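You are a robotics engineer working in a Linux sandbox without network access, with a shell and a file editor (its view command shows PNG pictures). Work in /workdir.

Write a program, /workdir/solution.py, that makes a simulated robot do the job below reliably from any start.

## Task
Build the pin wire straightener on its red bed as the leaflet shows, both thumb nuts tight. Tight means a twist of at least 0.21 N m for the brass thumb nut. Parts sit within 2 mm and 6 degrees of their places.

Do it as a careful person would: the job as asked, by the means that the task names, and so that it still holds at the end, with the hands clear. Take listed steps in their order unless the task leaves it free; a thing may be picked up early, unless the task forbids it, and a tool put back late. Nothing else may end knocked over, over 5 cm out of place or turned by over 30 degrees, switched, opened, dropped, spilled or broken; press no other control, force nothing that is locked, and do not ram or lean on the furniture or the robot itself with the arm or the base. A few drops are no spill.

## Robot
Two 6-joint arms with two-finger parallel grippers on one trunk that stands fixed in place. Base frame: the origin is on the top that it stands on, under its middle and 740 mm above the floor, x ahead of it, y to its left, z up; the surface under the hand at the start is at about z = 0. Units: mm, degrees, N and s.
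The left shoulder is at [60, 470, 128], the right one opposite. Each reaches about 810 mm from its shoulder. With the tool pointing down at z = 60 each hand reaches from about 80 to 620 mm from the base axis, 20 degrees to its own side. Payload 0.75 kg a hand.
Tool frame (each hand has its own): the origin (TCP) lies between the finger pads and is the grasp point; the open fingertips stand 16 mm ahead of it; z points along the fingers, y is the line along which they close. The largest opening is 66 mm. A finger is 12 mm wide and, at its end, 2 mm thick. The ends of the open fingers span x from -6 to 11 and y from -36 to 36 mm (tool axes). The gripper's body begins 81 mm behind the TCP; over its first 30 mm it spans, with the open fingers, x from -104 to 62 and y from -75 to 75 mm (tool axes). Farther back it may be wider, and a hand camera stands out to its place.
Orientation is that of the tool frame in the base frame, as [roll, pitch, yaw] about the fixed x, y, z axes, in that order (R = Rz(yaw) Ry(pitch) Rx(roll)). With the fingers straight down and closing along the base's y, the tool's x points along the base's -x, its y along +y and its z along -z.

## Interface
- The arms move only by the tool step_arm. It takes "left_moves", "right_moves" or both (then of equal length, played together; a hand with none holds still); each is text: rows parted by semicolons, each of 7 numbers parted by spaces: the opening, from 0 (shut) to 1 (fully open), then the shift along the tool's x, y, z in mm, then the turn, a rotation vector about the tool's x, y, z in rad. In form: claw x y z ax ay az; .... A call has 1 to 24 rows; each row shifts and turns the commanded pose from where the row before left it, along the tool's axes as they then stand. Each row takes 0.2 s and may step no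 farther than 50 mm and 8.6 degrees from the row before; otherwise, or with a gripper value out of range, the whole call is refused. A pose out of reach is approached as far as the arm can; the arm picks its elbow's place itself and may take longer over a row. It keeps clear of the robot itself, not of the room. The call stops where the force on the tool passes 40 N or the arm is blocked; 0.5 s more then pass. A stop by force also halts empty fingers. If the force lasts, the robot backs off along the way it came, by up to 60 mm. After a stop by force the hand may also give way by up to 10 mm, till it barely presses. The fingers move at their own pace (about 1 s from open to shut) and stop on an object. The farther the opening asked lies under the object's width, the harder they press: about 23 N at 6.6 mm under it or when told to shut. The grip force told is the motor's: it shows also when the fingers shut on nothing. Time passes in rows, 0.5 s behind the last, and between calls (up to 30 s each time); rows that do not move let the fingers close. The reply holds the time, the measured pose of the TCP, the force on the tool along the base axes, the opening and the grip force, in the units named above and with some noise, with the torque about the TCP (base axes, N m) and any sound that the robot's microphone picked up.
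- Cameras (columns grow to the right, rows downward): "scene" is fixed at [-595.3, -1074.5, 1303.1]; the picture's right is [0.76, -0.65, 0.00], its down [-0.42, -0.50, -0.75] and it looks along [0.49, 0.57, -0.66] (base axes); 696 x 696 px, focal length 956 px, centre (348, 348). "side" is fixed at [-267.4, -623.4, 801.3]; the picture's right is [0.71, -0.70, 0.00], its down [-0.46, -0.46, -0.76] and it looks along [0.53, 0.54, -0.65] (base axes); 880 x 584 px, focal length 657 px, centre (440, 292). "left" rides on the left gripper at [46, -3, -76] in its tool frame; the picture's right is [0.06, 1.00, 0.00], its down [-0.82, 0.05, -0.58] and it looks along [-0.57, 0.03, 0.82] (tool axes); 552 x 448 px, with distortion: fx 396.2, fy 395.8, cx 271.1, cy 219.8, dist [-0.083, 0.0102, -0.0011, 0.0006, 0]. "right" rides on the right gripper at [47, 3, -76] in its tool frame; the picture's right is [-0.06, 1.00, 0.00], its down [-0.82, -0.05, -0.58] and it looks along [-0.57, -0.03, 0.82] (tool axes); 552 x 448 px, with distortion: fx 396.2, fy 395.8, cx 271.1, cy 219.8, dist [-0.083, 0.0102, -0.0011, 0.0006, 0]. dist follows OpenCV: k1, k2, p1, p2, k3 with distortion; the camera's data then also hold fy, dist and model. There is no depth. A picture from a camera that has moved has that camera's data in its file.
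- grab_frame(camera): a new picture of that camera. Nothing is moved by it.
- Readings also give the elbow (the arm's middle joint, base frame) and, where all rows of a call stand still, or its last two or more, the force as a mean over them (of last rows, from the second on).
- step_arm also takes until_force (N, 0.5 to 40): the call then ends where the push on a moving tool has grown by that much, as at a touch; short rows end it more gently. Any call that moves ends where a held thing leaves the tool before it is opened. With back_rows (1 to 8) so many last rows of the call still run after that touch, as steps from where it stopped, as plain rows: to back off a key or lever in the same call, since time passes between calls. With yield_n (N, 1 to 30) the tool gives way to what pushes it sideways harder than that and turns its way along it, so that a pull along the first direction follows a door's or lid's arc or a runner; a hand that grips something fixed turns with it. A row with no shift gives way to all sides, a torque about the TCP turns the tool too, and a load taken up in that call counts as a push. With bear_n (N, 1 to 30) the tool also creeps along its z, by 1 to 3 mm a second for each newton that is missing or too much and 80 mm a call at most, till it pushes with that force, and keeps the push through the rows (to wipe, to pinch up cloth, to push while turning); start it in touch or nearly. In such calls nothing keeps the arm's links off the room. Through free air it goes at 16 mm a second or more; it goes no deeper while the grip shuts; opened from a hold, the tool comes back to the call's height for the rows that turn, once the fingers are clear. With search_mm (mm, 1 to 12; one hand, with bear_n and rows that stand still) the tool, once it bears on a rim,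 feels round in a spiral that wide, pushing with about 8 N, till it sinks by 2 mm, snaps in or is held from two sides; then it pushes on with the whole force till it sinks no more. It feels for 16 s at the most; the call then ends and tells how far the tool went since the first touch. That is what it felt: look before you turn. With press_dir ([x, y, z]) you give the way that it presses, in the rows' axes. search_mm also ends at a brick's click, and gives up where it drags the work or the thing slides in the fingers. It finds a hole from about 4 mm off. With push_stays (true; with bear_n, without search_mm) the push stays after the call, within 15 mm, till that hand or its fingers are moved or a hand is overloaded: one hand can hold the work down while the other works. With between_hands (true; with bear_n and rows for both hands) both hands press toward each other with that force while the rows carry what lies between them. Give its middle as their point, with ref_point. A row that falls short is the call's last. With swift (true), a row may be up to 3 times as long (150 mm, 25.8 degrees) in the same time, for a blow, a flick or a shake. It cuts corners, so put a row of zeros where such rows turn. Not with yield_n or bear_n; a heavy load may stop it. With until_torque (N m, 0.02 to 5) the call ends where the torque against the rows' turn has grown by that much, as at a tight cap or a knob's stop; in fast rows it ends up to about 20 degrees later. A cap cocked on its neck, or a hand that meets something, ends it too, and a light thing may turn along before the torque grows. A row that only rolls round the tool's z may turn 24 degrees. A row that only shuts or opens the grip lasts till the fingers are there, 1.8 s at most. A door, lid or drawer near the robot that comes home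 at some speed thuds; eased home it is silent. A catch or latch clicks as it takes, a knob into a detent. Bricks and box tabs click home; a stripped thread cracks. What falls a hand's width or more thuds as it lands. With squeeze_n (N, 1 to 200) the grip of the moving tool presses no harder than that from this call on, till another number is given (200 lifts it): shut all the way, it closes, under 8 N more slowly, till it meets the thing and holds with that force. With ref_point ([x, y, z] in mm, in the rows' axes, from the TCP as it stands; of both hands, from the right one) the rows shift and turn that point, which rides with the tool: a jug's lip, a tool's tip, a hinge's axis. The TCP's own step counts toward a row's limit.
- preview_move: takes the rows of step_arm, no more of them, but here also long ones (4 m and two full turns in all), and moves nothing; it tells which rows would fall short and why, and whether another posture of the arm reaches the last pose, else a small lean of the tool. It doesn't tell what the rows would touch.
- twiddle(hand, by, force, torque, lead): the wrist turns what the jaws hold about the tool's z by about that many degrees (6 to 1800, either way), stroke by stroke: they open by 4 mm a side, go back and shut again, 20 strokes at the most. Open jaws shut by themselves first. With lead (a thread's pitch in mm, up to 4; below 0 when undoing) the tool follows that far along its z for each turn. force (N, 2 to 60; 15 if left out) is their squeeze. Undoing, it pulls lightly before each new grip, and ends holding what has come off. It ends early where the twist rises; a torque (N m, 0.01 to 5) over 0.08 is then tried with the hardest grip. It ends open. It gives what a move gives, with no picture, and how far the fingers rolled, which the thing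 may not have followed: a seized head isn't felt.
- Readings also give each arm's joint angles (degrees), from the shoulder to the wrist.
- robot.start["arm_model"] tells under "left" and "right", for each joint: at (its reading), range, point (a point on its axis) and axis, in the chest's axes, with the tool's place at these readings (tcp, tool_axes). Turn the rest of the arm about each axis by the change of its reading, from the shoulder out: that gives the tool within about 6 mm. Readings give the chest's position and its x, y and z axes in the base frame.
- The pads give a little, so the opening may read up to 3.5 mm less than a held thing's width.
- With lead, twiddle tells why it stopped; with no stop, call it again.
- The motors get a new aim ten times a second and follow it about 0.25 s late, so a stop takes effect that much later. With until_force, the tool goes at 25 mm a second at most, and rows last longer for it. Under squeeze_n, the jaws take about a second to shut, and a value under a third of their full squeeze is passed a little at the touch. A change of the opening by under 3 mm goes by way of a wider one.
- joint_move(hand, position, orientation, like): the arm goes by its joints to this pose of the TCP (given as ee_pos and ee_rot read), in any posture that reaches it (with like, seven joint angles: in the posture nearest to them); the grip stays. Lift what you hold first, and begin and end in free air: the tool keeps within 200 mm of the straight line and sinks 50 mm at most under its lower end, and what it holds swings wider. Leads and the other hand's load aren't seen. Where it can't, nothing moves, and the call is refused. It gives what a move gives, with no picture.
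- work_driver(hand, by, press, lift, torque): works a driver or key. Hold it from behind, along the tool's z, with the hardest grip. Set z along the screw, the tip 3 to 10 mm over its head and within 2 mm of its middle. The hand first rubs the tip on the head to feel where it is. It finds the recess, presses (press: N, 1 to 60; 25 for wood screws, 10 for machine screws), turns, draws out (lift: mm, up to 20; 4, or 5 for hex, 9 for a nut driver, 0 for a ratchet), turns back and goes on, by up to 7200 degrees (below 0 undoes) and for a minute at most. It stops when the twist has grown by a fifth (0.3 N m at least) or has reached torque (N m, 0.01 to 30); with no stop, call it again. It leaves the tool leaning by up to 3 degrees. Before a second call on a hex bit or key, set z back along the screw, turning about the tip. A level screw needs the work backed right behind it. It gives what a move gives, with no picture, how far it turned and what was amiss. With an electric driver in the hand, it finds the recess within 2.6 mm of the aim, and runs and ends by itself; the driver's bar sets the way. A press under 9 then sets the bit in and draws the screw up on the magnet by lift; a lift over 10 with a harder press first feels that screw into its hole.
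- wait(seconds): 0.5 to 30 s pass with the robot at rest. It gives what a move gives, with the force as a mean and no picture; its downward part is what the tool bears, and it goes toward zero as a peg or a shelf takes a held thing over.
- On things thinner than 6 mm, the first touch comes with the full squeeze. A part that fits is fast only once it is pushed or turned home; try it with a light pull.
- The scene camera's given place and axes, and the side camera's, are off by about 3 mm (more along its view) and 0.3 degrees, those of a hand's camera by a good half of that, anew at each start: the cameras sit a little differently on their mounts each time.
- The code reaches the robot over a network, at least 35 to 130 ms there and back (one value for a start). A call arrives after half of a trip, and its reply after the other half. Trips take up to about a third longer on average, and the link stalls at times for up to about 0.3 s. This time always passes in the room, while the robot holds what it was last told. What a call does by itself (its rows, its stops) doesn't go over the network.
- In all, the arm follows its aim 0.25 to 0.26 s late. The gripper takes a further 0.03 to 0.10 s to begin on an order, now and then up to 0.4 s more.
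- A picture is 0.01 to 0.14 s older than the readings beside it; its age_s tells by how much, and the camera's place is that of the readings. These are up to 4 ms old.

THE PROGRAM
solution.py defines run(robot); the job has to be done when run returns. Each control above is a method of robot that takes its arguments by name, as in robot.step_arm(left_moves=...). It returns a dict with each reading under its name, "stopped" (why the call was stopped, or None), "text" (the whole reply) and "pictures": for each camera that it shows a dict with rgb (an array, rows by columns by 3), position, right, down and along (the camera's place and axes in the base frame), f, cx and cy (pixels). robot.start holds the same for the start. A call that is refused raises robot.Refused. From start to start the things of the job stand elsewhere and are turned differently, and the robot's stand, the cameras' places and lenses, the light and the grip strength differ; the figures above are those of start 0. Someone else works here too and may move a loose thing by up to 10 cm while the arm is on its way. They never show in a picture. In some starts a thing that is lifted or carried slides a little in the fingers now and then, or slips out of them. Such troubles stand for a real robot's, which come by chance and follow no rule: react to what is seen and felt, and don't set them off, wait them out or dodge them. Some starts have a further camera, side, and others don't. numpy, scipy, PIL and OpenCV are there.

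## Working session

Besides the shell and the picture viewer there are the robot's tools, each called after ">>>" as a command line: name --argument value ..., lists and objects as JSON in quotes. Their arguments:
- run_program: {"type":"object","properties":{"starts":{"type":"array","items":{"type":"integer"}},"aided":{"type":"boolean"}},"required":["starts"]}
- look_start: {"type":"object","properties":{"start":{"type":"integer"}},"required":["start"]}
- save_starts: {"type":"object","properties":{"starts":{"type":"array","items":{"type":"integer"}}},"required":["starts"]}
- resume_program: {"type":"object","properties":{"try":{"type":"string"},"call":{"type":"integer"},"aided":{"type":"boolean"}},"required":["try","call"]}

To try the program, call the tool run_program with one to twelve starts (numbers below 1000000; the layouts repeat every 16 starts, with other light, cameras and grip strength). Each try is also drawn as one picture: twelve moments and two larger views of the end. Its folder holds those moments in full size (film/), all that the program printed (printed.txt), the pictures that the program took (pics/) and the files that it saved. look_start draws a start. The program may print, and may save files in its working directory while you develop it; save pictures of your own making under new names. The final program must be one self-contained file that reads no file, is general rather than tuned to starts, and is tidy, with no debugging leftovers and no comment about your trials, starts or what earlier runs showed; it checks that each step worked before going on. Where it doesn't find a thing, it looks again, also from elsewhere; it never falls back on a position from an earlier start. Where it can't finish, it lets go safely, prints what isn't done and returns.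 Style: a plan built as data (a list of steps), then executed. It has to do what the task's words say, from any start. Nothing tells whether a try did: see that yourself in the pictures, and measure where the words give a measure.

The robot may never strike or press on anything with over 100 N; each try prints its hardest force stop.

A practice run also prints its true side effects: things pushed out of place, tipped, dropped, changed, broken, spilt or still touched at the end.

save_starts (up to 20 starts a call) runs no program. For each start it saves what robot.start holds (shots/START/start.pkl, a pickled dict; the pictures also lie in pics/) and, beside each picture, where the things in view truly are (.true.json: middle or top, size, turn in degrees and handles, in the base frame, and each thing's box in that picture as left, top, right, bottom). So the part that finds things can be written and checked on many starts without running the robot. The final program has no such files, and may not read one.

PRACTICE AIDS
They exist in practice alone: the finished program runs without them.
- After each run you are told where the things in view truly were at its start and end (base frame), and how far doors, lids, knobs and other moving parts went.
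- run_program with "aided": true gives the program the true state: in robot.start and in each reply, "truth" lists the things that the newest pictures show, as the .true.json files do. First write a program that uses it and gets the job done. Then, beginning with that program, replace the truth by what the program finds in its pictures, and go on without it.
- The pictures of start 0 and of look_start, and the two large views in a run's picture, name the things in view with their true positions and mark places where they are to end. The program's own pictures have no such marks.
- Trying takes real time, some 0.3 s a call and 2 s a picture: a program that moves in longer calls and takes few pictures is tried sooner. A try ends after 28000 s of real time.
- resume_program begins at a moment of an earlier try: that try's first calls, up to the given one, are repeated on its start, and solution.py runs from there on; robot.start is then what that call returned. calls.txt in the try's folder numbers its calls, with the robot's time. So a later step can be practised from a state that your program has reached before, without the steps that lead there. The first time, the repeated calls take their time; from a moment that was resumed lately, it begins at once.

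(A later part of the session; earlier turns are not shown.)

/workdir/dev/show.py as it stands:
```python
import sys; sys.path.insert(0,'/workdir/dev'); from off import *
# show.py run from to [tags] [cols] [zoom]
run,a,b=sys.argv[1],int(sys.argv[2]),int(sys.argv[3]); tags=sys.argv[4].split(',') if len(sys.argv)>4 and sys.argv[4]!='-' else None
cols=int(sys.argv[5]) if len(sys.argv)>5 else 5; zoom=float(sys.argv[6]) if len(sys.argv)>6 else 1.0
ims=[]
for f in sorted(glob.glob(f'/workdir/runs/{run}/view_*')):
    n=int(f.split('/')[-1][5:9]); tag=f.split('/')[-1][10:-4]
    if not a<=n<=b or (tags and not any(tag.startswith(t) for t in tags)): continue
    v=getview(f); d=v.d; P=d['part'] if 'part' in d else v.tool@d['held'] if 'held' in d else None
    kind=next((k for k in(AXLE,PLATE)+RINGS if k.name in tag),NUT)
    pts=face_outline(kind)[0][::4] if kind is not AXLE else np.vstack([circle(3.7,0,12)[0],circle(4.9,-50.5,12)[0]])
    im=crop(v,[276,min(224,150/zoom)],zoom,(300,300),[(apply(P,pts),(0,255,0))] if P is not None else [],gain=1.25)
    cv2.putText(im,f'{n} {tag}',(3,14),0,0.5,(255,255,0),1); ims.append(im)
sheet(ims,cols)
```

>>> run_program --starts '[48,49,50,51,52,53,54,55,56,57,58,61]' --aided true

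```text
start 48: the program ran to its end; ended at 1554 s after 1251 calls; force stops 0; side effects: none; picture: runs/015_start48/film.png
truly, at the start (base frame, mm): roller axle middle [330.0, 374.0, 34.0], turned -90.0 degrees; brass spacer middle [195.0, 316.0, 5.0], turned -106.0 degrees; grooved roller middle [185.0, -158.0, 9.0], turned -65.0 degrees; roller axle middle [330.0, 332.0, 34.0], turned -90.0 degrees; brass spacer middle [183.0, 76.0, 5.0], turned -138.0 degrees; grooved roller middle [421.0, -298.0, 9.0], turned 11.0 degrees; roller axle middle [330.0, 290.0, 34.0], turned -90.0 degrees; brass spacer middle [80.0, 233.0, 5.0], turned -74.0 degrees; grooved roller middle [98.0, -321.0, 9.0], turned 170.0 degrees; roller axle middle [330.0, 248.0, 34.0], turned -90.0 degrees; brass spacer middle [271.0, 338.0, 5.0], turned 104.0 degrees; grooved roller middle [218.0, -348.0, 9.0], turned -75.0 degrees; roller axle middle [330.0, 206.0, 34.0], turned -90.0 degrees; brass spacer middle [345.0, 60.0, 5.0], turned -140.0 degrees; grooved roller middle [110.0, -16.0, 9.0], turned 1.0 degrees; black bridge plate middle [350.0, -280.0, 21.0], turned -90.0 degrees
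truly, at the end (base frame, mm): roller axle middle [298.0, 66.0, 32.0], turned -123.0 degrees; brass spacer middle [297.0, 66.0, 25.0], turned -111.0 degrees; grooved roller middle [263.0, -17.0, 38.0], turned -118.0 degrees; roller axle middle [262.0, 38.0, 32.0], turned -124.0 degrees; brass spacer middle [263.0, -18.0, 25.0], turned -122.0 degrees; grooved roller middle [262.0, 37.0, 38.0], turned -57.0 degrees; roller axle middle [298.0, 10.0, 32.0], turned -121.0 degrees; brass spacer middle [298.0, 10.0, 25.0], turned -42.0 degrees; grooved roller middle [297.0, 65.0, 38.0], turned -31.0 degrees; roller axle middle [263.0, -18.0, 32.0], turned -112.0 degrees; brass spacer middle [262.0, 38.0, 25.0], turned 88.0 degrees; grooved roller middle [297.0, -46.0, 38.0], turned 2.0 degrees; roller axle middle [297.0, -46.0, 32.0], turned -89.0 degrees; brass spacer middle [297.0, -46.0, 25.0], turned -19.0 degrees; black bridge plate middle [281.0, 10.0, 51.0], turned -90.0 degrees; brass thumb nut middle [280.0, 108.0, 62.0], turned 43.0 degrees

start 49: the program ran to its end; ended at 1297 s after 1111 calls; force stops 0; side effects: none; picture: runs/015_start49/film.png
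truly, at the start (base frame, mm): roller axle middle [330.0, 324.0, 34.0], turned -90.0 degrees; brass spacer middle [271.0, 144.0, 5.0], turned -109.0 degrees; grooved roller middle [101.0, -238.0, 9.0], turned 156.0 degrees; roller axle middle [330.0, 282.0, 34.0], turned -90.0 degrees; brass spacer middle [422.0, 221.0, 5.0], turned -99.0 degrees; grooved roller middle [378.0, -127.0, 9.0], turned -108.0 degrees; roller axle middle [330.0, 240.0, 34.0], turned -90.0 degrees; brass spacer middle [521.0, 268.0, 5.0], turned 171.0 degrees; grooved roller middle [156.0, -25.0, 9.0], turned -124.0 degrees; roller axle middle [330.0, 198.0, 34.0], turned -90.0 degrees; brass spacer middle [192.0, 63.0, 5.0], turned 156.0 degrees; grooved roller middle [207.0, -452.0, 9.0], turned 40.0 degrees; roller axle middle [330.0, 156.0, 34.0], turned -90.0 degrees; brass spacer middle [217.0, 170.0, 5.0], turned -12.0 degrees; grooved roller middle [163.0, -156.0, 9.0], turned 146.0 degrees; black bridge plate middle [350.0, -330.0, 21.0], turned -90.0 degrees
truly, at the end (base frame, mm): roller axle middle [298.0, 15.0, 32.0], turned -124.0 degrees; brass spacer middle [263.0, -68.0, 25.0], turned -154.0 degrees; grooved roller middle [298.0, -96.0, 38.0], turned 179.0 degrees; roller axle middle [262.0, -12.0, 32.0], turned -134.0 degrees; brass spacer middle [262.0, -12.0, 25.0], turned -121.0 degrees; grooved roller middle [298.0, -41.0, 38.0], turned 169.0 degrees; roller axle middle [298.0, -40.0, 32.0], turned -135.0 degrees; brass spacer middle [298.0, 16.0, 25.0], turned 135.0 degrees; grooved roller middle [262.0, -68.0, 38.0], turned 169.0 degrees; roller axle middle [262.0, -68.0, 32.0], turned -144.0 degrees; brass spacer middle [298.0, -96.0, 25.0], turned 142.0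 degrees; grooved roller middle [298.0, 15.0, 38.0], turned -114.0 degrees; roller axle middle [298.0, -96.0, 32.0], turned -147.0 degrees; brass spacer middle [298.0, -40.0, 25.0], turned -7.0 degrees; grooved roller middle [262.0, -12.0, 38.0], turned 73.0 degrees; black bridge plate middle [280.0, -41.0, 51.0], turned -90.0 degrees

start 50: the program ran to its end; ended at 1552 s after 1156 calls; force stops 0; side effects: none; picture: runs/015_start50/film.png
truly, at the start (base frame, mm): roller axle middle [380.0, 424.0, 34.0], turned -90.0 degrees; brass spacer middle [256.0, 493.0, 5.0], turned -143.0 degrees; grooved roller middle [262.0, 201.0, 9.0], turned -12.0 degrees; roller axle middle [380.0, 382.0, 34.0], turned -90.0 degrees; brass spacer middle [458.0, 102.0, 5.0], turned 75.0 degrees; grooved roller middle [279.0, -152.0, 9.0], turned 108.0 degrees; roller axle middle [380.0, 340.0, 34.0], turned -90.0 degrees; brass spacer middle [251.0, -41.0, 5.0], turned -76.0 degrees; grooved roller middle [241.0, -311.0, 9.0], turned 168.0 degrees; roller axle middle [380.0, 298.0, 34.0], turned -90.0 degrees; brass spacer middle [459.0, 47.0, 5.0], turned -143.0 degrees; grooved roller middle [181.0, -13.0, 9.0], turned 26.0 degrees; roller axle middle [380.0, 256.0, 34.0], turned -90.0 degrees; brass spacer middle [108.0, 204.0, 5.0], turned -74.0 degrees; grooved roller middle [305.0, -219.0, 9.0], turned -86.0 degrees; black bridge plate middle [400.0, -230.0, 21.0], turned -90.0 degrees
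truly, at the end (base frame, mm): roller axle middle [347.0, 116.0, 32.0], turned -125.0 degrees; grooved roller middle [347.0, 59.0, 38.0], turned 34.0 degrees; roller axle middle [312.0, 88.0, 32.0], turned -124.0 degrees; grooved roller middle [312.0, 88.0, 38.0], turned 167.0 degrees; roller axle middle [347.0, 60.0, 32.0], turned -122.0 degrees; grooved roller middle [347.0, 116.0, 38.0], turned -13.0 degrees; roller axle middle [312.0, 32.0, 32.0], turned -125.0 degrees; brass spacer middle [312.0, 32.0, 25.0], turned -151.0 degrees; grooved roller middle [312.0, 32.0, 38.0], turned 116.0 degrees; roller axle middle [347.0, 3.0, 32.0], turned -126.0 degrees; brass spacer middle [312.0, 88.0, 25.0], turned -51.0 degrees; grooved roller middle [347.0, 3.0, 38.0], turned 144.0 degrees; black bridge plate middle [329.0, 60.0, 62.0], turned -91.0 degrees; brass thumb nut middle [287.0, 390.0, 9.0], turned 108.0 degrees; brass thumb nut middle [93.0, -94.0, 9.0], turned -176.0 degrees; door leaf middle [350.0, -490.0, 58.0], turned -90.0 degrees
trouble 15 no bridge plate is to be seen

start 51: the program ran to its end; ended at 1385 s after 1109 calls; force stops 0; side effects: none; picture: runs/015_start51/film.png
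truly, at the start (base frame, mm): roller axle middle [380.0, 324.0, 34.0], turned -90.0 degrees; brass spacer middle [410.0, -45.0, 5.0], turned 67.0 degrees; grooved roller middle [247.0, -90.0, 9.0], turned 65.0 degrees; roller axle middle [380.0, 282.0, 34.0], turned -90.0 degrees; brass spacer middle [323.0, 200.0, 5.0], turned -126.0 degrees; grooved roller middle [129.0, -172.0, 9.0], turned -170.0 degrees; roller axle middle [380.0, 240.0, 34.0], turned -90.0 degrees; brass spacer middle [238.0, 303.0, 5.0], turned 29.0 degrees; grooved roller middle [421.0, -102.0, 9.0], turned 57.0 degrees; roller axle middle [380.0, 198.0, 34.0], turned -90.0 degrees; brass spacer middle [263.0, 53.0, 5.0], turned -25.0 degrees; grooved roller middle [541.0, -357.0, 9.0], turned -178.0 degrees; roller axle middle [380.0, 156.0, 34.0], turned -90.0 degrees; brass spacer middle [103.0, 225.0, 5.0], turned -165.0 degrees; grooved roller middle [62.0, -295.0, 9.0], turned -96.0 degrees; black bridge plate middle [400.0, -330.0, 21.0], turned -90.0 degrees
truly, at the end (base frame, mm): roller axle middle [348.0, 16.0, 32.0], turned -124.0 degrees; brass spacer middle [348.0, -96.0, 25.0], turned 105.0 degrees; grooved roller middle [312.0, -68.0, 38.0], turned 54.0 degrees; roller axle middle [313.0, -12.0, 32.0], turned -127.0 degrees; brass spacer middle [347.0, -40.0, 25.0], turned -162.0 degrees; grooved roller middle [313.0, -12.0, 38.0], turned 101.0 degrees; roller axle middle [348.0, -40.0, 32.0], turned -135.0 degrees; brass spacer middle [348.0, 16.0, 25.0], turned 15.0 degrees; grooved roller middle [348.0, -40.0, 38.0], turned 14.0 degrees; roller axle middle [313.0, -68.0, 32.0], turned -149.0 degrees; brass spacer middle [313.0, -68.0, 25.0], turned 36.0 degrees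; grooved roller middle [348.0, -96.0, 38.0], turned -90.0 degrees; roller axle middle [348.0, -96.0, 32.0], turned -146.0 degrees; brass spacer middle [313.0, -12.0, 25.0], turned -90.0 degrees; grooved roller middle [348.0, 16.0, 38.0], turned 107.0 degrees; black bridge plate middle [330.0, -41.0, 51.0], turned -90.0 degrees

start 52: the program ran to its end; ended at 1313 s after 1070 calls; force stops 0; side effects: none; picture: runs/015_start52/film.png
truly, at the start (base frame, mm): roller axle middle [380.0, 374.0, 34.0], turned -90.0 degrees; brass spacer middle [262.0, 135.0, 5.0], turned 112.0 degrees; grooved roller middle [336.0, -408.0, 9.0], turned -85.0 degrees; roller axle middle [380.0, 332.0, 34.0], turned -90.0 degrees; brass spacer middle [115.0, 186.0, 5.0], turned -49.0 degrees; grooved roller middle [241.0, -200.0, 9.0], turned -64.0 degrees; roller axle middle [380.0, 290.0, 34.0], turned -90.0 degrees; brass spacer middle [226.0, 221.0, 5.0], turned -137.0 degrees; grooved roller middle [112.0, -78.0, 9.0], turned -153.0 degrees; roller axle middle [380.0, 248.0, 34.0], turned -90.0 degrees; brass spacer middle [337.0, 230.0, 5.0], turned 16.0 degrees; grooved roller middle [249.0, 25.0, 9.0], turned 130.0 degrees; roller axle middle [380.0, 206.0, 34.0], turned -90.0 degrees; brass spacer middle [306.0, 291.0, 5.0], turned -134.0 degrees; grooved roller middle [314.0, -173.0, 9.0], turned 2.0 degrees; black bridge plate middle [400.0, -280.0, 21.0], turned -90.0 degrees
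truly, at the end (base frame, mm): roller axle middle [347.0, 66.0, 32.0], turned -127.0 degrees; brass spacer middle [348.0, -46.0, 25.0], turned 82.0 degrees; grooved roller middle [348.0, 66.0, 38.0], turned 5.0 degrees; roller axle middle [313.0, 38.0, 32.0], turned -123.0 degrees; brass spacer middle [313.0, 39.0, 25.0], turned -23.0 degrees; grooved roller middle [348.0, -46.0, 38.0], turned -12.0 degrees; roller axle middle [348.0, 10.0, 32.0], turned -123.0 degrees; brass spacer middle [347.0, 10.0, 25.0], turned -145.0 degrees; grooved roller middle [313.0, 39.0, 38.0], turned -92.0 degrees; roller axle middle [313.0, -18.0, 32.0], turned -126.0 degrees; brass spacer middle [313.0, -18.0, 25.0], turned 143.0 degrees; grooved roller middle [348.0, 11.0, 38.0], turned 98.0 degrees; roller axle middle [348.0, -46.0, 32.0], turned -139.0 degrees; brass spacer middle [348.0, 66.0, 25.0], turned -150.0 degrees; grooved roller middle [313.0, -17.0, 38.0], turned -28.0 degrees; black bridge plate middle [329.0, 11.0, 51.0], turned -90.0 degrees

start 53: the program ran to its end; ended at 1399 s after 1177 calls; force stops 0; side effects: none; picture: runs/015_start53/film.png
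truly, at the start (base frame, mm): roller axle middle [380.0, 474.0, 34.0], turned -90.0 degrees; brass spacer middle [416.0, 345.0, 5.0], turned -18.0 degrees; grooved roller middle [174.0, 153.0, 9.0], turned -57.0 degrees; roller axle middle [380.0, 432.0, 34.0], turned -90.0 degrees; brass spacer middle [398.0, 258.0, 5.0], turned 130.0 degrees; grooved roller middle [179.0, -105.0, 9.0], turned -38.0 degrees; roller axle middle [380.0, 390.0, 34.0], turned -90.0 degrees; grooved roller middle [171.0, -292.0, 9.0], turned 103.0 degrees; roller axle middle [380.0, 348.0, 34.0], turned -90.0 degrees; brass spacer middle [236.0, 323.0, 5.0], turned -61.0 degrees; grooved roller middle [186.0, -186.0, 9.0], turned 91.0 degrees; roller axle middle [380.0, 306.0, 34.0], turned -90.0 degrees; brass spacer middle [453.0, 82.0, 5.0], turned 49.0 degrees; grooved roller middle [295.0, -162.0, 9.0], turned -48.0 degrees; black bridge plate middle [400.0, -180.0, 21.0], turned -90.0 degrees; brass thumb nut middle [412.0, 178.0, 9.0], turned 64.0 degrees
truly, at the end (base frame, mm): roller axle middle [347.0, 166.0, 32.0], turned -136.0 degrees; grooved roller middle [348.0, 109.0, 38.0], turned 14.0 degrees; roller axle middle [313.0, 138.0, 32.0], turned -136.0 degrees; brass spacer middle [313.0, 82.0, 25.0], turned 10.0 degrees; grooved roller middle [313.0, 81.0, 38.0], turned 52.0 degrees; roller axle middle [348.0, 110.0, 32.0], turned -128.0 degrees; grooved roller middle [347.0, 166.0, 38.0], turned -87.0 degrees; roller axle middle [313.0, 81.0, 32.0], turned -126.0 degrees; brass spacer middle [348.0, 110.0, 25.0], turned -71.0 degrees; grooved roller middle [347.0, 54.0, 38.0], turned -75.0 degrees; roller axle middle [347.0, 54.0, 32.0], turned -113.0 degrees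; brass spacer middle [347.0, 54.0, 25.0], turned 34.0 degrees; grooved roller middle [313.0, 138.0, 38.0], turned 10.0 degrees; black bridge plate middle [330.0, 110.0, 51.0], turned -90.0 degrees; brass thumb nut middle [330.0, 12.0, 62.0], turned -31.0 degrees; brass thumb nut middle [330.0, 208.0, 62.0], turned -102.0 degrees

start 54: the program ran to its end; ended at 1326 s after 1032 calls; force stops 0; side effects: none; picture: runs/015_start54/film.png
truly, at the start (base frame, mm): roller axle middle [330.0, 324.0, 34.0], turned -90.0 degrees; brass spacer middle [361.0, 302.0, 5.0], turned -179.0 degrees; grooved roller middle [158.0, -83.0, 9.0], turned 54.0 degrees; roller axle middle [330.0, 282.0, 34.0], turned -90.0 degrees; brass spacer middle [195.0, 104.0, 5.0], turned 128.0 degrees; grooved roller middle [150.0, -159.0, 9.0], turned 35.0 degrees; roller axle middle [330.0, 240.0, 34.0], turned -90.0 degrees; brass spacer middle [205.0, 289.0, 5.0], turned 120.0 degrees; grooved roller middle [57.0, -267.0, 9.0], turned -173.0 degrees; roller axle middle [330.0, 198.0, 34.0], turned -90.0 degrees; brass spacer middle [58.0, 96.0, 5.0], turned -151.0 degrees; grooved roller middle [496.0, -258.0, 9.0], turned -175.0 degrees; roller axle middle [330.0, 156.0, 34.0], turned -90.0 degrees; brass spacer middle [376.0, 128.0, 5.0], turned -60.0 degrees; grooved roller middle [180.0, -268.0, 9.0], turned -152.0 degrees; black bridge plate middle [350.0, -330.0, 21.0], turned -90.0 degrees
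truly, at the end (base frame, mm): roller axle middle [298.0, 16.0, 32.0], turned -123.0 degrees; brass spacer middle [298.0, 16.0, 25.0], turned -96.0 degrees; grooved roller middle [298.0, -40.0, 38.0], turned -21.0 degrees; roller axle middle [262.0, -12.0, 32.0], turned -135.0 degrees; brass spacer middle [298.0, -96.0, 25.0], turned 128.0 degrees; grooved roller middle [262.0, -68.0, 38.0], turned -18.0 degrees; roller axle middle [298.0, -40.0, 32.0], turned -134.0 degrees; brass spacer middle [262.0, -12.0, 25.0], turned 150.0 degrees; grooved roller middle [298.0, 17.0, 38.0], turned -128.0 degrees; roller axle middle [262.0, -68.0, 32.0], turned -137.0 degrees; brass spacer middle [297.0, -40.0, 25.0], turned 179.0 degrees; grooved roller middle [298.0, -96.0, 38.0], turned -2.0 degrees; roller axle middle [297.0, -96.0, 32.0], turned -148.0 degrees; brass spacer middle [262.0, -68.0, 25.0], turned -99.0 degrees; grooved roller middle [262.0, -12.0, 38.0], turned 155.0 degrees; black bridge plate middle [280.0, -40.0, 51.0], turned -90.0 degrees

start 55: the program ran to its end; ended at 1204 s after 1009 calls; force stops 0; side effects: none; picture: runs/015_start55/film.png
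truly, at the start (base frame, mm): roller axle middle [330.0, 324.0, 34.0], turned -90.0 degrees; brass spacer middle [398.0, 63.0, 5.0], turned -50.0 degrees; grooved roller middle [412.0, -36.0, 9.0], turned -88.0 degrees; roller axle middle [330.0, 282.0, 34.0], turned -90.0 degrees; brass spacer middle [107.0, 208.0, 5.0], turned -130.0 degrees; grooved roller middle [33.0, -98.0, 9.0], turned 163.0 degrees; roller axle middle [330.0, 240.0, 34.0], turned -90.0 degrees; brass spacer middle [171.0, -104.0, 5.0], turned 59.0 degrees; grooved roller middle [235.0, -273.0, 9.0], turned 117.0 degrees; roller axle middle [330.0, 198.0, 34.0], turned -90.0 degrees; brass spacer middle [272.0, 385.0, 5.0], turned -5.0 degrees; grooved roller middle [389.0, -108.0, 9.0], turned -36.0 degrees; roller axle middle [330.0, 156.0, 34.0], turned -90.0 degrees; brass spacer middle [187.0, -156.0, 5.0], turned -29.0 degrees; grooved roller middle [193.0, -402.0, 9.0], turned -137.0 degrees; black bridge plate middle [350.0, -330.0, 21.0], turned -90.0 degrees
truly, at the end (base frame, mm): roller axle middle [298.0, 16.0, 32.0], turned -121.0 degrees; brass spacer middle [298.0, -40.0, 25.0], turned -49.0 degrees; grooved roller middle [262.0, -68.0, 38.0], turned -118.0 degrees; roller axle middle [263.0, -12.0, 32.0], turned -135.0 degrees; brass spacer middle [263.0, -12.0, 25.0], turned -115.0 degrees; grooved roller middle [263.0, -12.0, 38.0], turned 88.0 degrees; roller axle middle [298.0, -40.0, 32.0], turned -134.0 degrees; brass spacer middle [262.0, -68.0, 25.0], turned 45.0 degrees; grooved roller middle [298.0, -97.0, 38.0], turned 177.0 degrees; roller axle middle [262.0, -68.0, 32.0], turned -135.0 degrees; brass spacer middle [298.0, 16.0, 25.0], turned -51.0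 degrees; grooved roller middle [298.0, -40.0, 38.0], turned -81.0 degrees; roller axle middle [298.0, -96.0, 32.0], turned -146.0 degrees; brass spacer middle [298.0, -96.0, 25.0], turned -38.0 degrees; grooved roller middle [298.0, 16.0, 38.0], turned 44.0 degrees; black bridge plate middle [280.0, -41.0, 51.0], turned -90.0 degrees

start 56: the program ran to its end; ended at 2741 s after 1913 calls; force stops 1, the hardest at 40 N; side effects: none; picture: runs/015_start56/film.png
truly, at the start (base frame, mm): roller axle middle [330.0, 324.0, 34.0], turned -90.0 degrees; brass spacer middle [221.0, 92.0, 5.0], turned 177.0 degrees; grooved roller middle [83.0, -337.0, 9.0], turned 152.0 degrees; roller axle middle [330.0, 282.0, 34.0], turned -90.0 degrees; brass spacer middle [205.0, 52.0, 5.0], turned 16.0 degrees; grooved roller middle [190.0, -50.0, 9.0], turned -134.0 degrees; roller axle middle [330.0, 240.0, 34.0], turned -90.0 degrees; brass spacer middle [225.0, 136.0, 5.0], turned -127.0 degrees; grooved roller middle [270.0, -199.0, 9.0], turned -88.0 degrees; roller axle middle [330.0, 198.0, 34.0], turned -90.0 degrees; brass spacer middle [90.0, -117.0, 5.0], turned 168.0 degrees; grooved roller middle [172.0, -371.0, 9.0], turned 86.0 degrees; roller axle middle [330.0, 156.0, 34.0], turned -90.0 degrees; brass spacer middle [144.0, 5.0, 5.0], turned -29.0 degrees; grooved roller middle [359.0, -161.0, 9.0], turned -68.0 degrees; black bridge plate middle [350.0, -330.0, 21.0], turned -90.0 degrees
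truly, at the end (base frame, mm): roller axle middle [263.0, -13.0, 32.0], turned -124.0 degrees; brass spacer middle [262.0, -68.0, 25.0], turned 134.0 degrees; grooved roller middle [299.0, 18.0, 38.0], turned -66.0 degrees; roller axle middle [298.0, -40.0, 32.0], turned -134.0 degrees; brass spacer middle [298.0, -96.0, 25.0], turned 47.0 degrees; grooved roller middle [298.0, -40.0, 38.0], turned 165.0 degrees; roller axle middle [263.0, -68.0, 32.0], turned -134.0 degrees; brass spacer middle [298.0, -40.0, 25.0], turned -118.0 degrees; grooved roller middle [263.0, -68.0, 38.0], turned -170.0 degrees; roller axle middle [297.0, -96.0, 32.0], turned -122.0 degrees; brass spacer middle [296.0, 16.0, 25.0], turned 139.0 degrees; grooved roller middle [297.0, -97.0, 38.0], turned 154.0 degrees; roller axle middle [200.0, -111.0, 26.0], turned -154.0 degrees; grooved roller middle [263.0, -13.0, 38.0], turned 131.0 degrees; black bridge plate middle [281.0, -41.0, 51.0], turned -90.0 degrees; brass thumb nut middle [280.0, 58.0, 62.0], turned -100.0 degrees
trouble 4 no axle is to be seen

start 57: the program ran to its end; ended at 1315 s after 1079 calls; force stops 0; side effects: none; picture: runs/015_start57/film.png
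truly, at the start (base frame, mm): roller axle middle [380.0, 374.0, 34.0], turned -90.0 degrees; brass spacer middle [412.0, -33.0, 5.0], turned -149.0 degrees; grooved roller middle [206.0, -248.0, 9.0], turned 68.0 degrees; roller axle middle [380.0, 332.0, 34.0], turned -90.0 degrees; brass spacer middle [199.0, 289.0, 5.0], turned -108.0 degrees; grooved roller middle [239.0, -433.0, 9.0], turned 133.0 degrees; roller axle middle [380.0, 290.0, 34.0], turned -90.0 degrees; brass spacer middle [415.0, 66.0, 5.0], turned -134.0 degrees; grooved roller middle [196.0, -162.0, 9.0], turned -74.0 degrees; roller axle middle [380.0, 248.0, 34.0], turned -90.0 degrees; brass spacer middle [247.0, 310.0, 5.0], turned -43.0 degrees; grooved roller middle [288.0, -151.0, 9.0], turned -151.0 degrees; roller axle middle [380.0, 206.0, 34.0], turned -90.0 degrees; brass spacer middle [162.0, 43.0, 5.0], turned -118.0 degrees; grooved roller middle [264.0, 21.0, 9.0], turned -54.0 degrees; black bridge plate middle [400.0, -280.0, 21.0], turned -90.0 degrees
truly, at the end (base frame, mm): roller axle middle [348.0, 66.0, 32.0], turned -128.0 degrees; brass spacer middle [347.0, -46.0, 25.0], turned -110.0 degrees; roller axle middle [312.0, 37.0, 32.0], turned -126.0 degrees; brass spacer middle [312.0, 38.0, 25.0], turned -114.0 degrees; grooved roller middle [348.0, 66.0, 38.0], turned -9.0 degrees; roller axle middle [348.0, 9.0, 32.0], turned -125.0 degrees; brass spacer middle [313.0, -18.0, 25.0], turned -96.0 degrees; grooved roller middle [312.0, 37.0, 38.0], turned -21.0 degrees; roller axle middle [313.0, -18.0, 32.0], turned -125.0 degrees; brass spacer middle [348.0, 66.0, 25.0], turned -66.0 degrees; grooved roller middle [313.0, -18.0, 38.0], turned -173.0 degrees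; roller axle middle [347.0, -46.0, 32.0], turned -131.0 degrees; brass spacer middle [348.0, 10.0, 25.0], turned -103.0 degrees; grooved roller middle [348.0, 9.0, 38.0], turned -126.0 degrees; black bridge plate middle [331.0, 9.0, 51.0], turned -90.0 degrees; brass thumb nut middle [330.0, -88.0, 62.0], turned -173.0 degrees

start 58: the program ran to its end; ended at 1393 s after 1141 calls; force stops 0; side effects: none; picture: runs/015_start58/film.png
truly, at the start (base frame, mm): roller axle middle [380.0, 324.0, 34.0], turned -90.0 degrees; brass spacer middle [354.0, 110.0, 5.0], turned -43.0 degrees; grooved roller middle [153.0, 4.0, 9.0], turned -82.0 degrees; roller axle middle [380.0, 282.0, 34.0], turned -90.0 degrees; brass spacer middle [277.0, 202.0, 5.0], turned 49.0 degrees; grooved roller middle [179.0, -98.0, 9.0], turned 101.0 degrees; roller axle middle [380.0, 240.0, 34.0], turned -90.0 degrees; brass spacer middle [418.0, 159.0, 5.0], turned -81.0 degrees; grooved roller middle [229.0, -295.0, 9.0], turned -12.0 degrees; roller axle middle [380.0, 198.0, 34.0], turned -90.0 degrees; brass spacer middle [262.0, -135.0, 5.0], turned -66.0 degrees; grooved roller middle [324.0, -278.0, 9.0], turned 89.0 degrees; roller axle middle [380.0, 156.0, 34.0], turned -90.0 degrees; brass spacer middle [201.0, 179.0, 5.0], turned -77.0 degrees; grooved roller middle [485.0, -306.0, 9.0], turned 84.0 degrees; black bridge plate middle [400.0, -330.0, 21.0], turned -90.0 degrees
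truly, at the end (base frame, mm): roller axle middle [348.0, 16.0, 32.0], turned -124.0 degrees; grooved roller middle [313.0, -68.0, 38.0], turned -142.0 degrees; roller axle middle [313.0, -12.0, 32.0], turned -124.0 degrees; brass spacer middle [313.0, -12.0, 25.0], turned 41.0 degrees; grooved roller middle [348.0, -40.0, 38.0], turned 33.0 degrees; roller axle middle [348.0, -40.0, 32.0], turned -127.0 degrees; brass spacer middle [348.0, -40.0, 25.0], turned 39.0 degrees; grooved roller middle [348.0, -96.0, 38.0], turned 47.0 degrees; roller axle middle [313.0, -68.0, 32.0], turned -135.0 degrees; grooved roller middle [313.0, -12.0, 38.0], turned 49.0 degrees; roller axle middle [348.0, -96.0, 32.0], turned -143.0 degrees; brass spacer middle [348.0, 16.0, 25.0], turned -86.0 degrees; grooved roller middle [348.0, 16.0, 38.0], turned 135.0 degrees; black bridge plate middle [329.0, -41.0, 51.0], turned -90.0 degrees; brass thumb nut middle [330.0, -138.0, 62.0], turned -111.0 degrees; brass thumb nut middle [330.0, 58.0, 62.0], turned 1.0 degrees

start 61: the program ran to its end; ended at 1652 s after 1192 calls; force stops 0; side effects: none; picture: runs/015_start61/film.png
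truly, at the start (base frame, mm): roller axle middle [380.0, 574.0, 34.0], turned -90.0 degrees; brass spacer middle [553.0, 441.0, 5.0], turned -59.0 degrees; grooved roller middle [208.0, -190.0, 9.0], turned 19.0 degrees; roller axle middle [380.0, 532.0, 34.0], turned -90.0 degrees; brass spacer middle [280.0, 434.0, 5.0], turned 30.0 degrees; grooved roller middle [326.0, -39.0, 9.0], turned 105.0 degrees; roller axle middle [380.0, 490.0, 34.0], turned -90.0 degrees; brass spacer middle [267.0, 312.0, 5.0], turned -112.0 degrees; grooved roller middle [297.0, -134.0, 9.0], turned -37.0 degrees; roller axle middle [380.0, 448.0, 34.0], turned -90.0 degrees; brass spacer middle [252.0, 494.0, 5.0], turned -41.0 degrees; grooved roller middle [250.0, 109.0, 9.0], turned -22.0 degrees; roller axle middle [380.0, 406.0, 34.0], turned -90.0 degrees; brass spacer middle [445.0, 387.0, 5.0], turned 32.0 degrees; grooved roller middle [45.0, 158.0, 9.0], turned 158.0 degrees; black bridge plate middle [400.0, -80.0, 21.0], turned -90.0 degrees
truly, at the end (base frame, mm): roller axle middle [348.0, 266.0, 32.0], turned -147.0 degrees; grooved roller middle [348.0, 266.0, 38.0], turned -78.0 degrees; roller axle middle [313.0, 238.0, 32.0], turned -147.0 degrees; brass spacer middle [348.0, 210.0, 25.0], turned -6.0 degrees; grooved roller middle [312.0, 182.0, 38.0], turned -180.0 degrees; roller axle middle [348.0, 210.0, 32.0], turned -144.0 degrees; brass spacer middle [348.0, 154.0, 25.0], turned -178.0 degrees; grooved roller middle [348.0, 154.0, 38.0], turned -142.0 degrees; roller axle middle [312.0, 182.0, 32.0], turned -142.0 degrees; brass spacer middle [312.0, 238.0, 25.0], turned -93.0 degrees; grooved roller middle [348.0, 211.0, 38.0], turned 0.0 degrees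; roller axle middle [348.0, 154.0, 32.0], turned -122.0 degrees; brass spacer middle [313.0, 182.0, 25.0], turned 122.0 degrees; grooved roller middle [313.0, 238.0, 38.0], turned -111.0 degrees; black bridge plate middle [330.0, 210.0, 51.0], turned -90.0 degrees; brass thumb nut middle [330.0, 112.0, 62.0], turned 29.0 degrees
```

```bash
cd /workdir; for k in 48 49 50 51 52 53 54 55 56 57 58 61; do echo "== $k: stalls $(grep -c STALL runs/015_start$k/out.txt)"; grep -E "TROUBLE|SOUND" runs/015_start$k/out.txt | cut -c1-110 | head -14; done
```

```text
== 48: stalls 1
[413 579] TROUBLE the spacer can't be put in its place as it is held
[439 608] TROUBLE the spacer can't be put in its place as it is held
[465 636] TROUBLE the spacer can't be put in its place as it is held
[492 664] TROUBLE the spacer can't be put in its place as it is held
[518 692] TROUBLE the spacer can't be put in its place as it is held
[545 720] TROUBLE the spacer can't be put in its place as it is held
[571 749]     SOUND heard: thud ['heard']
[571 749] TROUBLE the arm was stopped in row 10 (left hand): the held thing left the tool; the commanded pose 
[627 809] TROUBLE the spacer can't be put in its place as it is held
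[863 1066] TROUBLE the roller slipped out of the fingers
== 49: stalls 2
[541 649] TROUBLE the spacer can't be put in its place as it is held
== 50: stalls 4
[810 912] TROUBLE the bridge plate slipped out of the fingers
[855 984] TROUBLE no bridge plate is to be seen
[905 1074] TROUBLE no bridge plate is to be seen
[955 1167] TROUBLE no bridge plate is to be seen
[1005 1258] TROUBLE no bridge plate is to be seen
[1055 1351] TROUBLE no bridge plate is to be seen
[1105 1450] TROUBLE no bridge plate is to be seen
[1155 1547] TROUBLE no bridge plate is to be seen
== 51: stalls 3
[708 879] TROUBLE the arm was stopped in row 10 (right hand): the held thing left the tool; the commanded pose
== 52: stalls 0
[404 534]     SOUND heard: thud ['heard']
[404 534] TROUBLE the arm was stopped in row 12 (left hand): the held thing left the tool; the commanded pose 
== 53: stalls 1
[455 581] TROUBLE the spacer slipped out of the fingers
[508 635] TROUBLE the spacer can't be put in its place as it is held
[848 1014] TROUBLE the arm was stopped in row 10 (left hand): the held thing left the tool; the commanded pose
[1026 1218] TROUBLE the thumb nut slipped out of the fingers
== 54: stalls 2
[725 916] TROUBLE the bridge plate can't be put in its place as it is held
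[735 928] TROUBLE the bridge plate is not where it was
[754 956] TROUBLE the fingers did not close well on the bridge plate
== 55: stalls 0
[699 813] TROUBLE the bridge plate can't be put in its place as it is held
[708 824] TROUBLE the bridge plate slipped out of the fingers
== 56: stalls 10
[416 458] TROUBLE the axle does not go into its place
[435 484] TROUBLE the axle is not where it was
[808 1090] TROUBLE no axle is to be seen
[851 1186] TROUBLE no axle is to be seen
[894 1281] TROUBLE no axle is to be seen
[937 1375] TROUBLE no axle is to be seen
[980 1472] TROUBLE no axle is to be seen
[1023 1572] TROUBLE no axle is to be seen
[1066 1672] TROUBLE no axle is to be seen
[1109 1771] TROUBLE no axle is to be seen
[1168 1835] TROUBLE the spacer can't be put in its place as it is held
[1281 1968] TROUBLE the spacer can't be put in its place as it is held
[1307 1998] TROUBLE the spacer can't be put in its place as it is held
[1481 2185] TROUBLE the roller slipped out of the fingers
== 57: stalls 0
[377 472] TROUBLE the spacer is not where it was
[472 568] TROUBLE the spacer can't be put in its place as it is held
[648 761] TROUBLE the roller is not where it was
[735 867] TROUBLE the roller is not where it was
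[816 971] TROUBLE the thumb nut is not where it was
== 58: stalls 3
== 61: stalls 0
[221 469] TROUBLE no axle is to be seen
[263 566] TROUBLE no axle is to be seen
[305 662] TROUBLE no axle is to be seen
[664 1031] TROUBLE the spacer is not where it was
```

```bash
cd /workdir && awk '/STEP put the bridge/{f=1} f' runs/015_start50/out.txt | cut -c1-150 | head -90
```

```text
[712 819] STEP put the bridge plate at (0, 0) on the bed [ 395.05 -231.04   24.  ] 22.61 ('right', 29, 0, 0)
[712 819]   swing right [ 395.05 -264.19   84.42] 0 0.0 25.0
[716 827]   sight bridge plate [ 395.05 -231.04   24.  ] [ 395.71 -231.63   24.11] 0.97
[717 829]    centre 1.89 12.3 1.2
[718 830]    centre 1.15 6.34 1.2
[719 831]    centre 0.39 2.42 1.6
[720 831]    centre 0.93 -1.92 0.7
[721 832]    sink [-0.75  0.43 -1.09] [-0.5, -0.5, 1.6]
[723 835]   grip True 53.7 19.8 [ 0.02 -0.33  1.56]
[725 836]   in hand [-0.09 -0.11 -0.1 ] 0.97
[726 838]   swing right [326.42  53.92 107.53] 2 0.0 25.0
[729 844]   hover [ 0.03 -0.11  0.04] [0.09 0.02 0.1 ] 0.98
[729 844]    centre 5.95 19.28 -4.5
[730 845]    centre 2.53 5.68 -5.8
[731 846]    centre 1.25 1.7 -5.7
[732 847]    centre 0.41 0.6 -5.3
[733 848]    sink [0.76 1.74 8.57] [0.2, 0.3, -4.9]
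[734 849]    sink [-1.27  0.19  7.41] [-1.7, -5.0, -5.2]
[735 850]    sink [-1.32 -0.51  4.92] [-1.3, -3.2, -5.7]
[736 851]    sink [1.47 0.71 4.18] [0.6, 0.1, -3.8]
[737 851]    sink [1.26 0.72 3.89] [0.1, -2.8, 4.1]
[737 851]   STALL -0.61
[743 855]   hover [ 0.07 -0.57  0.07] [-5.6  -0.    0.21] 0.9
[743 855]    centre 2.27 6.2 -9.9
[744 857]    centre 1.23 4.21 -6.8
[745 858]    centre 0.93 1.65 -5.9
[746 858]    centre 0.62 3.09 -5.8
[747 859]    centre 2.3 3.48 -3.8
[748 860]    centre 0.55 2.31 -4.6
[749 861]    centre 1.1 -2.09 -3.7
[750 862]    centre 0.36 -2.54 -5.8
[751 862]    centre 1.08 -2.1 -7.3
[752 863]    centre 0.99 -0.83 -8.2
[753 864]    centre 0.46 -1.52 -6.7
[754 865]    sink [-0.53 -1.42  3.51] [1.9, 2.2, -5.6]
[755 866]    sink [-0.18 -0.86  3.81] [-0.7, -1.8, -3.4]
[756 867]    sink [ 0.78 -0.56  3.09] [-4.3, -9.4, -3.9]
[757 868]    sink [ 0.87 -0.46  3.1 ] [-3.4, -9.9, -2.8]
[758 868]    sink [ 1.09 -0.49 -0.21] [-2.5, -6.8, -1.6]
[759 869]    sink [ 1.01 -0.34 12.  ] [-3.2, -11.0, 0.7]
[760 870]    sink [ 0.97  0.95 10.53] [-2.8, -7.5, 1.8]
[761 871]    sink [ 0.93  0.96 10.55] [-3.5, -7.8, 0.6]
[762 872]    sink [ 0.84  1.11 10.37] [-3.5, -9.5, 1.4]
[763 872]    sink [ 0.85  1.12 10.44] [2.8, -0.3, 3.1]
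[764 873]    sink [ 0.42  0.97 10.52] [-0.1, -2.5, 4.8]
[765 874]    sink [ 0.17  0.94 10.48] [-1.5, -3.2, 6.4]
[766 875]    sink [ 0.15  0.89 10.41] [-2.3, -6.7, 9.1]
[766 875]   STALL -9.59
[773 880]   hover [-1.69 -3.61  2.39] [ 6.48  0.03 -0.65] 0.34
[773 880]    centre 6.69 11.47 -9.7
[774 882]    centre 3.8 8.37 -5.6
[775 883]    centre 2.44 9.64 -4.6
[776 884]    centre 0.52 5.59 -2.7
[777 885]    centre 0.61 -0.11 -4.1
[778 886]    centre 0.6 -0.09 -2.9
[779 886]    sink [1.94 0.36 6.05] [0.5, -0.7, -4.0]
[780 887]    sink [ 1.07 -0.16  4.43] [-0.8, -2.1, -3.9]
[781 888]    sink [ 1.07 -0.76  2.51] [-2.3, -2.8, -5.2]
[782 889]    sink [2.09 0.12 2.73] [-0.3, -2.1, -0.6]
[783 890]    sink [2.07 0.64 2.7 ] [0.5, -3.6, 4.6]
[783 890]   STALL -1.8
[788 893]   hover [-1.26 -1.52 -0.26] [ 7.94  0.11 -1.55] 0.41
[788 893]    centre 2.84 9.08 -8.3
[789 894]    centre 1.41 6.7 -6.9
[790 895]    centre 0.99 2.09 -4.7
[791 896]    centre 0.94 1.36 -6.2
[792 896]    centre 0.24 4.98 -5.6
[793 897]    centre 0.4 1.72 -3.6
[794 898]    sink [-0.65 -0.95  6.32] [-1.2, -4.2, -5.7]
[795 899]    sink [ 0.45 -0.06  4.51] [0.8, -0.3, -3.2]
[796 900]    sink [ 0.01 -0.25  2.52] [0.7, -2.8, -3.1]
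[797 901]    sink [-0.44 -0.29  0.82] [0.4, -0.8, -2.7]
[798 901]    sink [-0.43 -0.29  0.41] [-2.1, -6.1, 4.7]
[799 902]    sink [ 0.33 -0.49 15.27] [-1.6, -8.1, 2.0]
[800 903]    sink [ 0.41 -0.31 15.13] [-4.7, -12.1, 5.6]
[801 904]    sink [ 0.88  0.63 14.45] [-3.1, -10.4, 6.6]
[802 905]    sink [ 0.96  1.05 14.22] [-3.0, -9.9, 5.2]
[803 905]    sink [ 1.01  1.77 13.05] [-1.4, -6.7, 9.3]
[803 905]   STALL -6.95
[807 909]     > step_arm {} :: stopped in row 5 (right hand): the held thing left the tool; the commanded pose is now the measured one
[810 912] TROUBLE the bridge plate slipped out of the fingers
[812 912]   check [0.35 1.56 0.42] 0.19
[812 912]   swing right [327.82  14.92 146.03] 0 0.0 24.9
[815 916]   check [-0.34 -0.84  0.94] 0.25
[815 916]   swing right [293.76  29.42 146.03] 0 0.0 25.0
[818 919]   check [-0.56  0.24  0.17] 0.19
[818 919]   swing right [ 367.59 -162.41  235.  ] 0 0.0 25.0
[821 925]  search right [ 367.59 -162.41  235.  ] 50.0 ['bridge plate']
[821 925]   swing right [ 371.77 -290.    235.  ] 0 0.0 25.0
[824 929]  search right [ 371.77 -290.    235.  ] 23.0 ['bridge plate']
```

```bash
cd /workdir && grep -B14 "can't be put" runs/015_start48/out.txt | cut -c1-150 | grep -E "STEP|in hand|grip|TROUBLE" | head -12; for k in 49 53 56 57 54 55; do echo == $k;  grep -B16 "can't be put" runs/015_start$k/out.txt | cut -c1-150 | grep -E "STEP|in hand|grip|TROUBLE" | head -4; done; echo; grep -h "STEP put the spacer" runs/015_start*/out.txt | sed 's/.*at (\(.*\)) on the bed.*\] \([0-9.inf]*\) .*/\1 \2/' | sort | awk '{k=$1 $2; a[k]=a[k]" "int($3)} END{for(k in a) print k, a[k]}'
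```

```text
[399 563] STEP put the spacer at (17.5, 0) on the bed [ 79.24 233.83   9.  ] 11.4 ('left', 0, 270, 300)
[410 576]   grip True 17.3 32.6 [0.31 0.09 1.46]
[412 577]   in hand [-0.27 -0.19 -0.  ] 0.98
[413 579] TROUBLE the spacer can't be put in its place as it is held
[425 594] STEP put the spacer at (17.5, 0) on the bed [120. 160.   9.] 11.39 ('left', 0, 277, 300)
[436 605]   grip True 17.4 33.2 [ 0.59 -0.21  1.74]
[438 605]   in hand [-0.14 -0.25 -0.  ] 0.93
[439 608] TROUBLE the spacer can't be put in its place as it is held
[451 622] STEP put the spacer at (17.5, 0) on the bed [120. 160.   9.] 11.39 ('left', 0, 277, 300)
[462 633]   grip True 17.6 33.1 [0.85 1.02 1.81]
[464 633]   in hand [ 0.42 -0.23  0.  ] 0.95
[465 636] TROUBLE the spacer can't be put in its place as it is held
== 49
[527 632] STEP put the spacer at (17.5, 56) on the bed [520.94 272.21   9.  ] 11.52 ('left', 0, 337, 300)
[538 646]   grip True 17.6 32.3 [ 1.02 -0.03  1.44]
[540 647]   in hand [-0.73 -0.32 -0.  ] 0.96
[541 649] TROUBLE the spacer can't be put in its place as it is held
== 53
[494 621] STEP put the spacer at (17.5, 56) on the bed [ 52.31 189.27   9.  ] 9.81 ('left', 0, 270, 315)
[505 632]   grip True 17.9 24.9 [-0.45  0.07  1.45]
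[507 633]   in hand [-0.18 -0.29 -0.  ] 0.89
[508 635] TROUBLE the spacer can't be put in its place as it is held
== 56
[1154 1820] STEP put the spacer at (-17.5, -28) on the bed [146.09   7.51   9.  ] 9.88 ('right', 0, 75, 52)
[1165 1832]   grip True 17.3 32.9 [ 1.75 -1.63  1.27]
[1167 1833]   in hand [ 0.18  0.35 -0.  ] 0.94
[1168 1835] TROUBLE the spacer can't be put in its place as it is held
== 57
[458 553] STEP put the spacer at (-17.5, 28) on the bed [196.59 290.94   9.  ] 10.35 ('left', 0, 307, 307)
[469 565]   grip True 17.7 32.8 [ 0.25 -0.77  1.53]
[471 566]   in hand [-0.08 -0.57  0.  ] 0.86
[472 568] TROUBLE the spacer can't be put in its place as it is held
== 54
[712 900] STEP put the bridge plate at (0, 0) on the bed [ 353.14 -330.94   24.  ] 11.4 ('right', 0, 0, 0)
[722 913]   grip True 53.8 32.9 [0.77 1.1  1.02]
[724 914]   in hand [-0.1   0.12 -0.2 ] 0.87
[725 916] TROUBLE the bridge plate can't be put in its place as it is held
== 55
[686 796] STEP put the bridge plate at (0, 0) on the bed [ 361.27 -329.53   24.  ] 11.34 ('right', 0, 0, 0)
[696 810]   grip True 53.8 29.4 [-0.43  0.1   0.67]
[698 810]   in hand [ 0.31 -0.06 -0.11] 0.87
[699 813] TROUBLE the bridge plate can't be put in its place as it is held

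17.5,56  10 10 10 11 11 11 12 12 12 15 20 9 9 9 9
-17.5,28  10 10 10 10 10 10 10 10 10 11 12 12 13 13 16 9
17.5,0  11 11 11 11 11 11 11 11 12 12 13 14 14 15 15 18 21 9 9
17.5,-56  10 12 12 12 12 13 13 13 15 18 20 9
-17.5,-28  11 12 13 13 14 14 15 15 15 16 18 18 29 9 9
```

```bash
cd /workdir && for r in runs/014_start* runs/015_start*; do echo "$r $(awk '/STEP put the bridge|STEP.*bridge/{f=1} /STEP.*thumb/{f=0} f' $r/out.txt | grep -E "STEP|STALL" | sed -E 's/.*STALL/ S/; s/.*\(.(right|left)., (-?[0-9]+).*/ \1 \2/' | tr -d '\n' | cut -c1-100)"; done; python3 dev/show.py 015_start50 720 815 - 4 0.54
```

```text
runs/014_start32 
runs/014_start33  right 90
runs/014_start34  right 93 S -0.39
runs/014_start35 
runs/014_start36  right 90 S -15.55 S -16.62 S 4.86 S -16.1 S 6.36 S 10.35 S 14.55
runs/014_start37 
runs/014_start38 
runs/014_start39 
runs/014_start40 
runs/014_start41 
runs/014_start42  right 90
runs/014_start45  left 95
runs/015_start48  right 15 S -1.02
runs/015_start49  right 0
runs/015_start50  right 29 S -0.61 S -9.59 S -1.8 S -6.95
runs/015_start51  right 5
runs/015_start52  right 20
runs/015_start53 [765 911] STEP put the bridge plate at (0, 0) on the bed [ 393.08 -178.23   24.  ] inf None left 0
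runs/015_start54  right 0 right 0 right 0 right 0
runs/015_start55  right 0 right 9
runs/015_start56  right 0 right 0
runs/015_start57  right 20
runs/015_start58  right 5
runs/015_start61 [884 1264] STEP put the bridge plate at (0, 0) on the bed [398.38 -73.65  24.  ] inf None left 0
```

View /workdir/v/a.png

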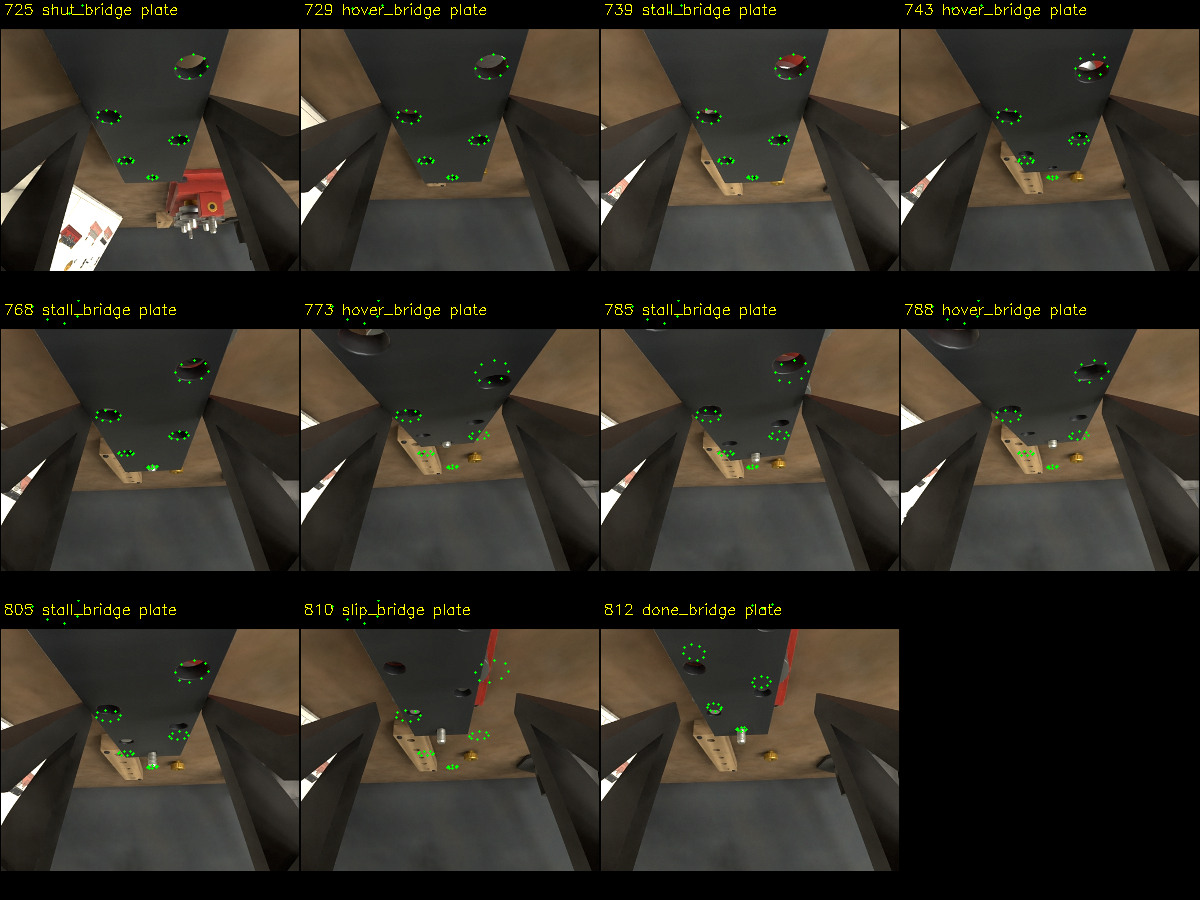

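```bash
cd /workdir && awk '/STEP put the axle at \(17.5, 56/{f=1} f' runs/015_start56/out.txt | cut -c1-130 | grep -vE "centre" | head -100
```

```text
(no output)
```

```bash
cd /workdir && python3 dev/show.py 015_start56 280 440 - 7 0.9; python3 - <<'E'
import cv2
im=cv2.imread('/workdir/v/a.png'); print(im.shape); cv2.imwrite('/workdir/v/a.png',cv2.resize(im,None,fx=0.75,fy=0.75,interpolation=cv2.INTER_AREA))
E
```

```text
(900, 2100, 3)
```

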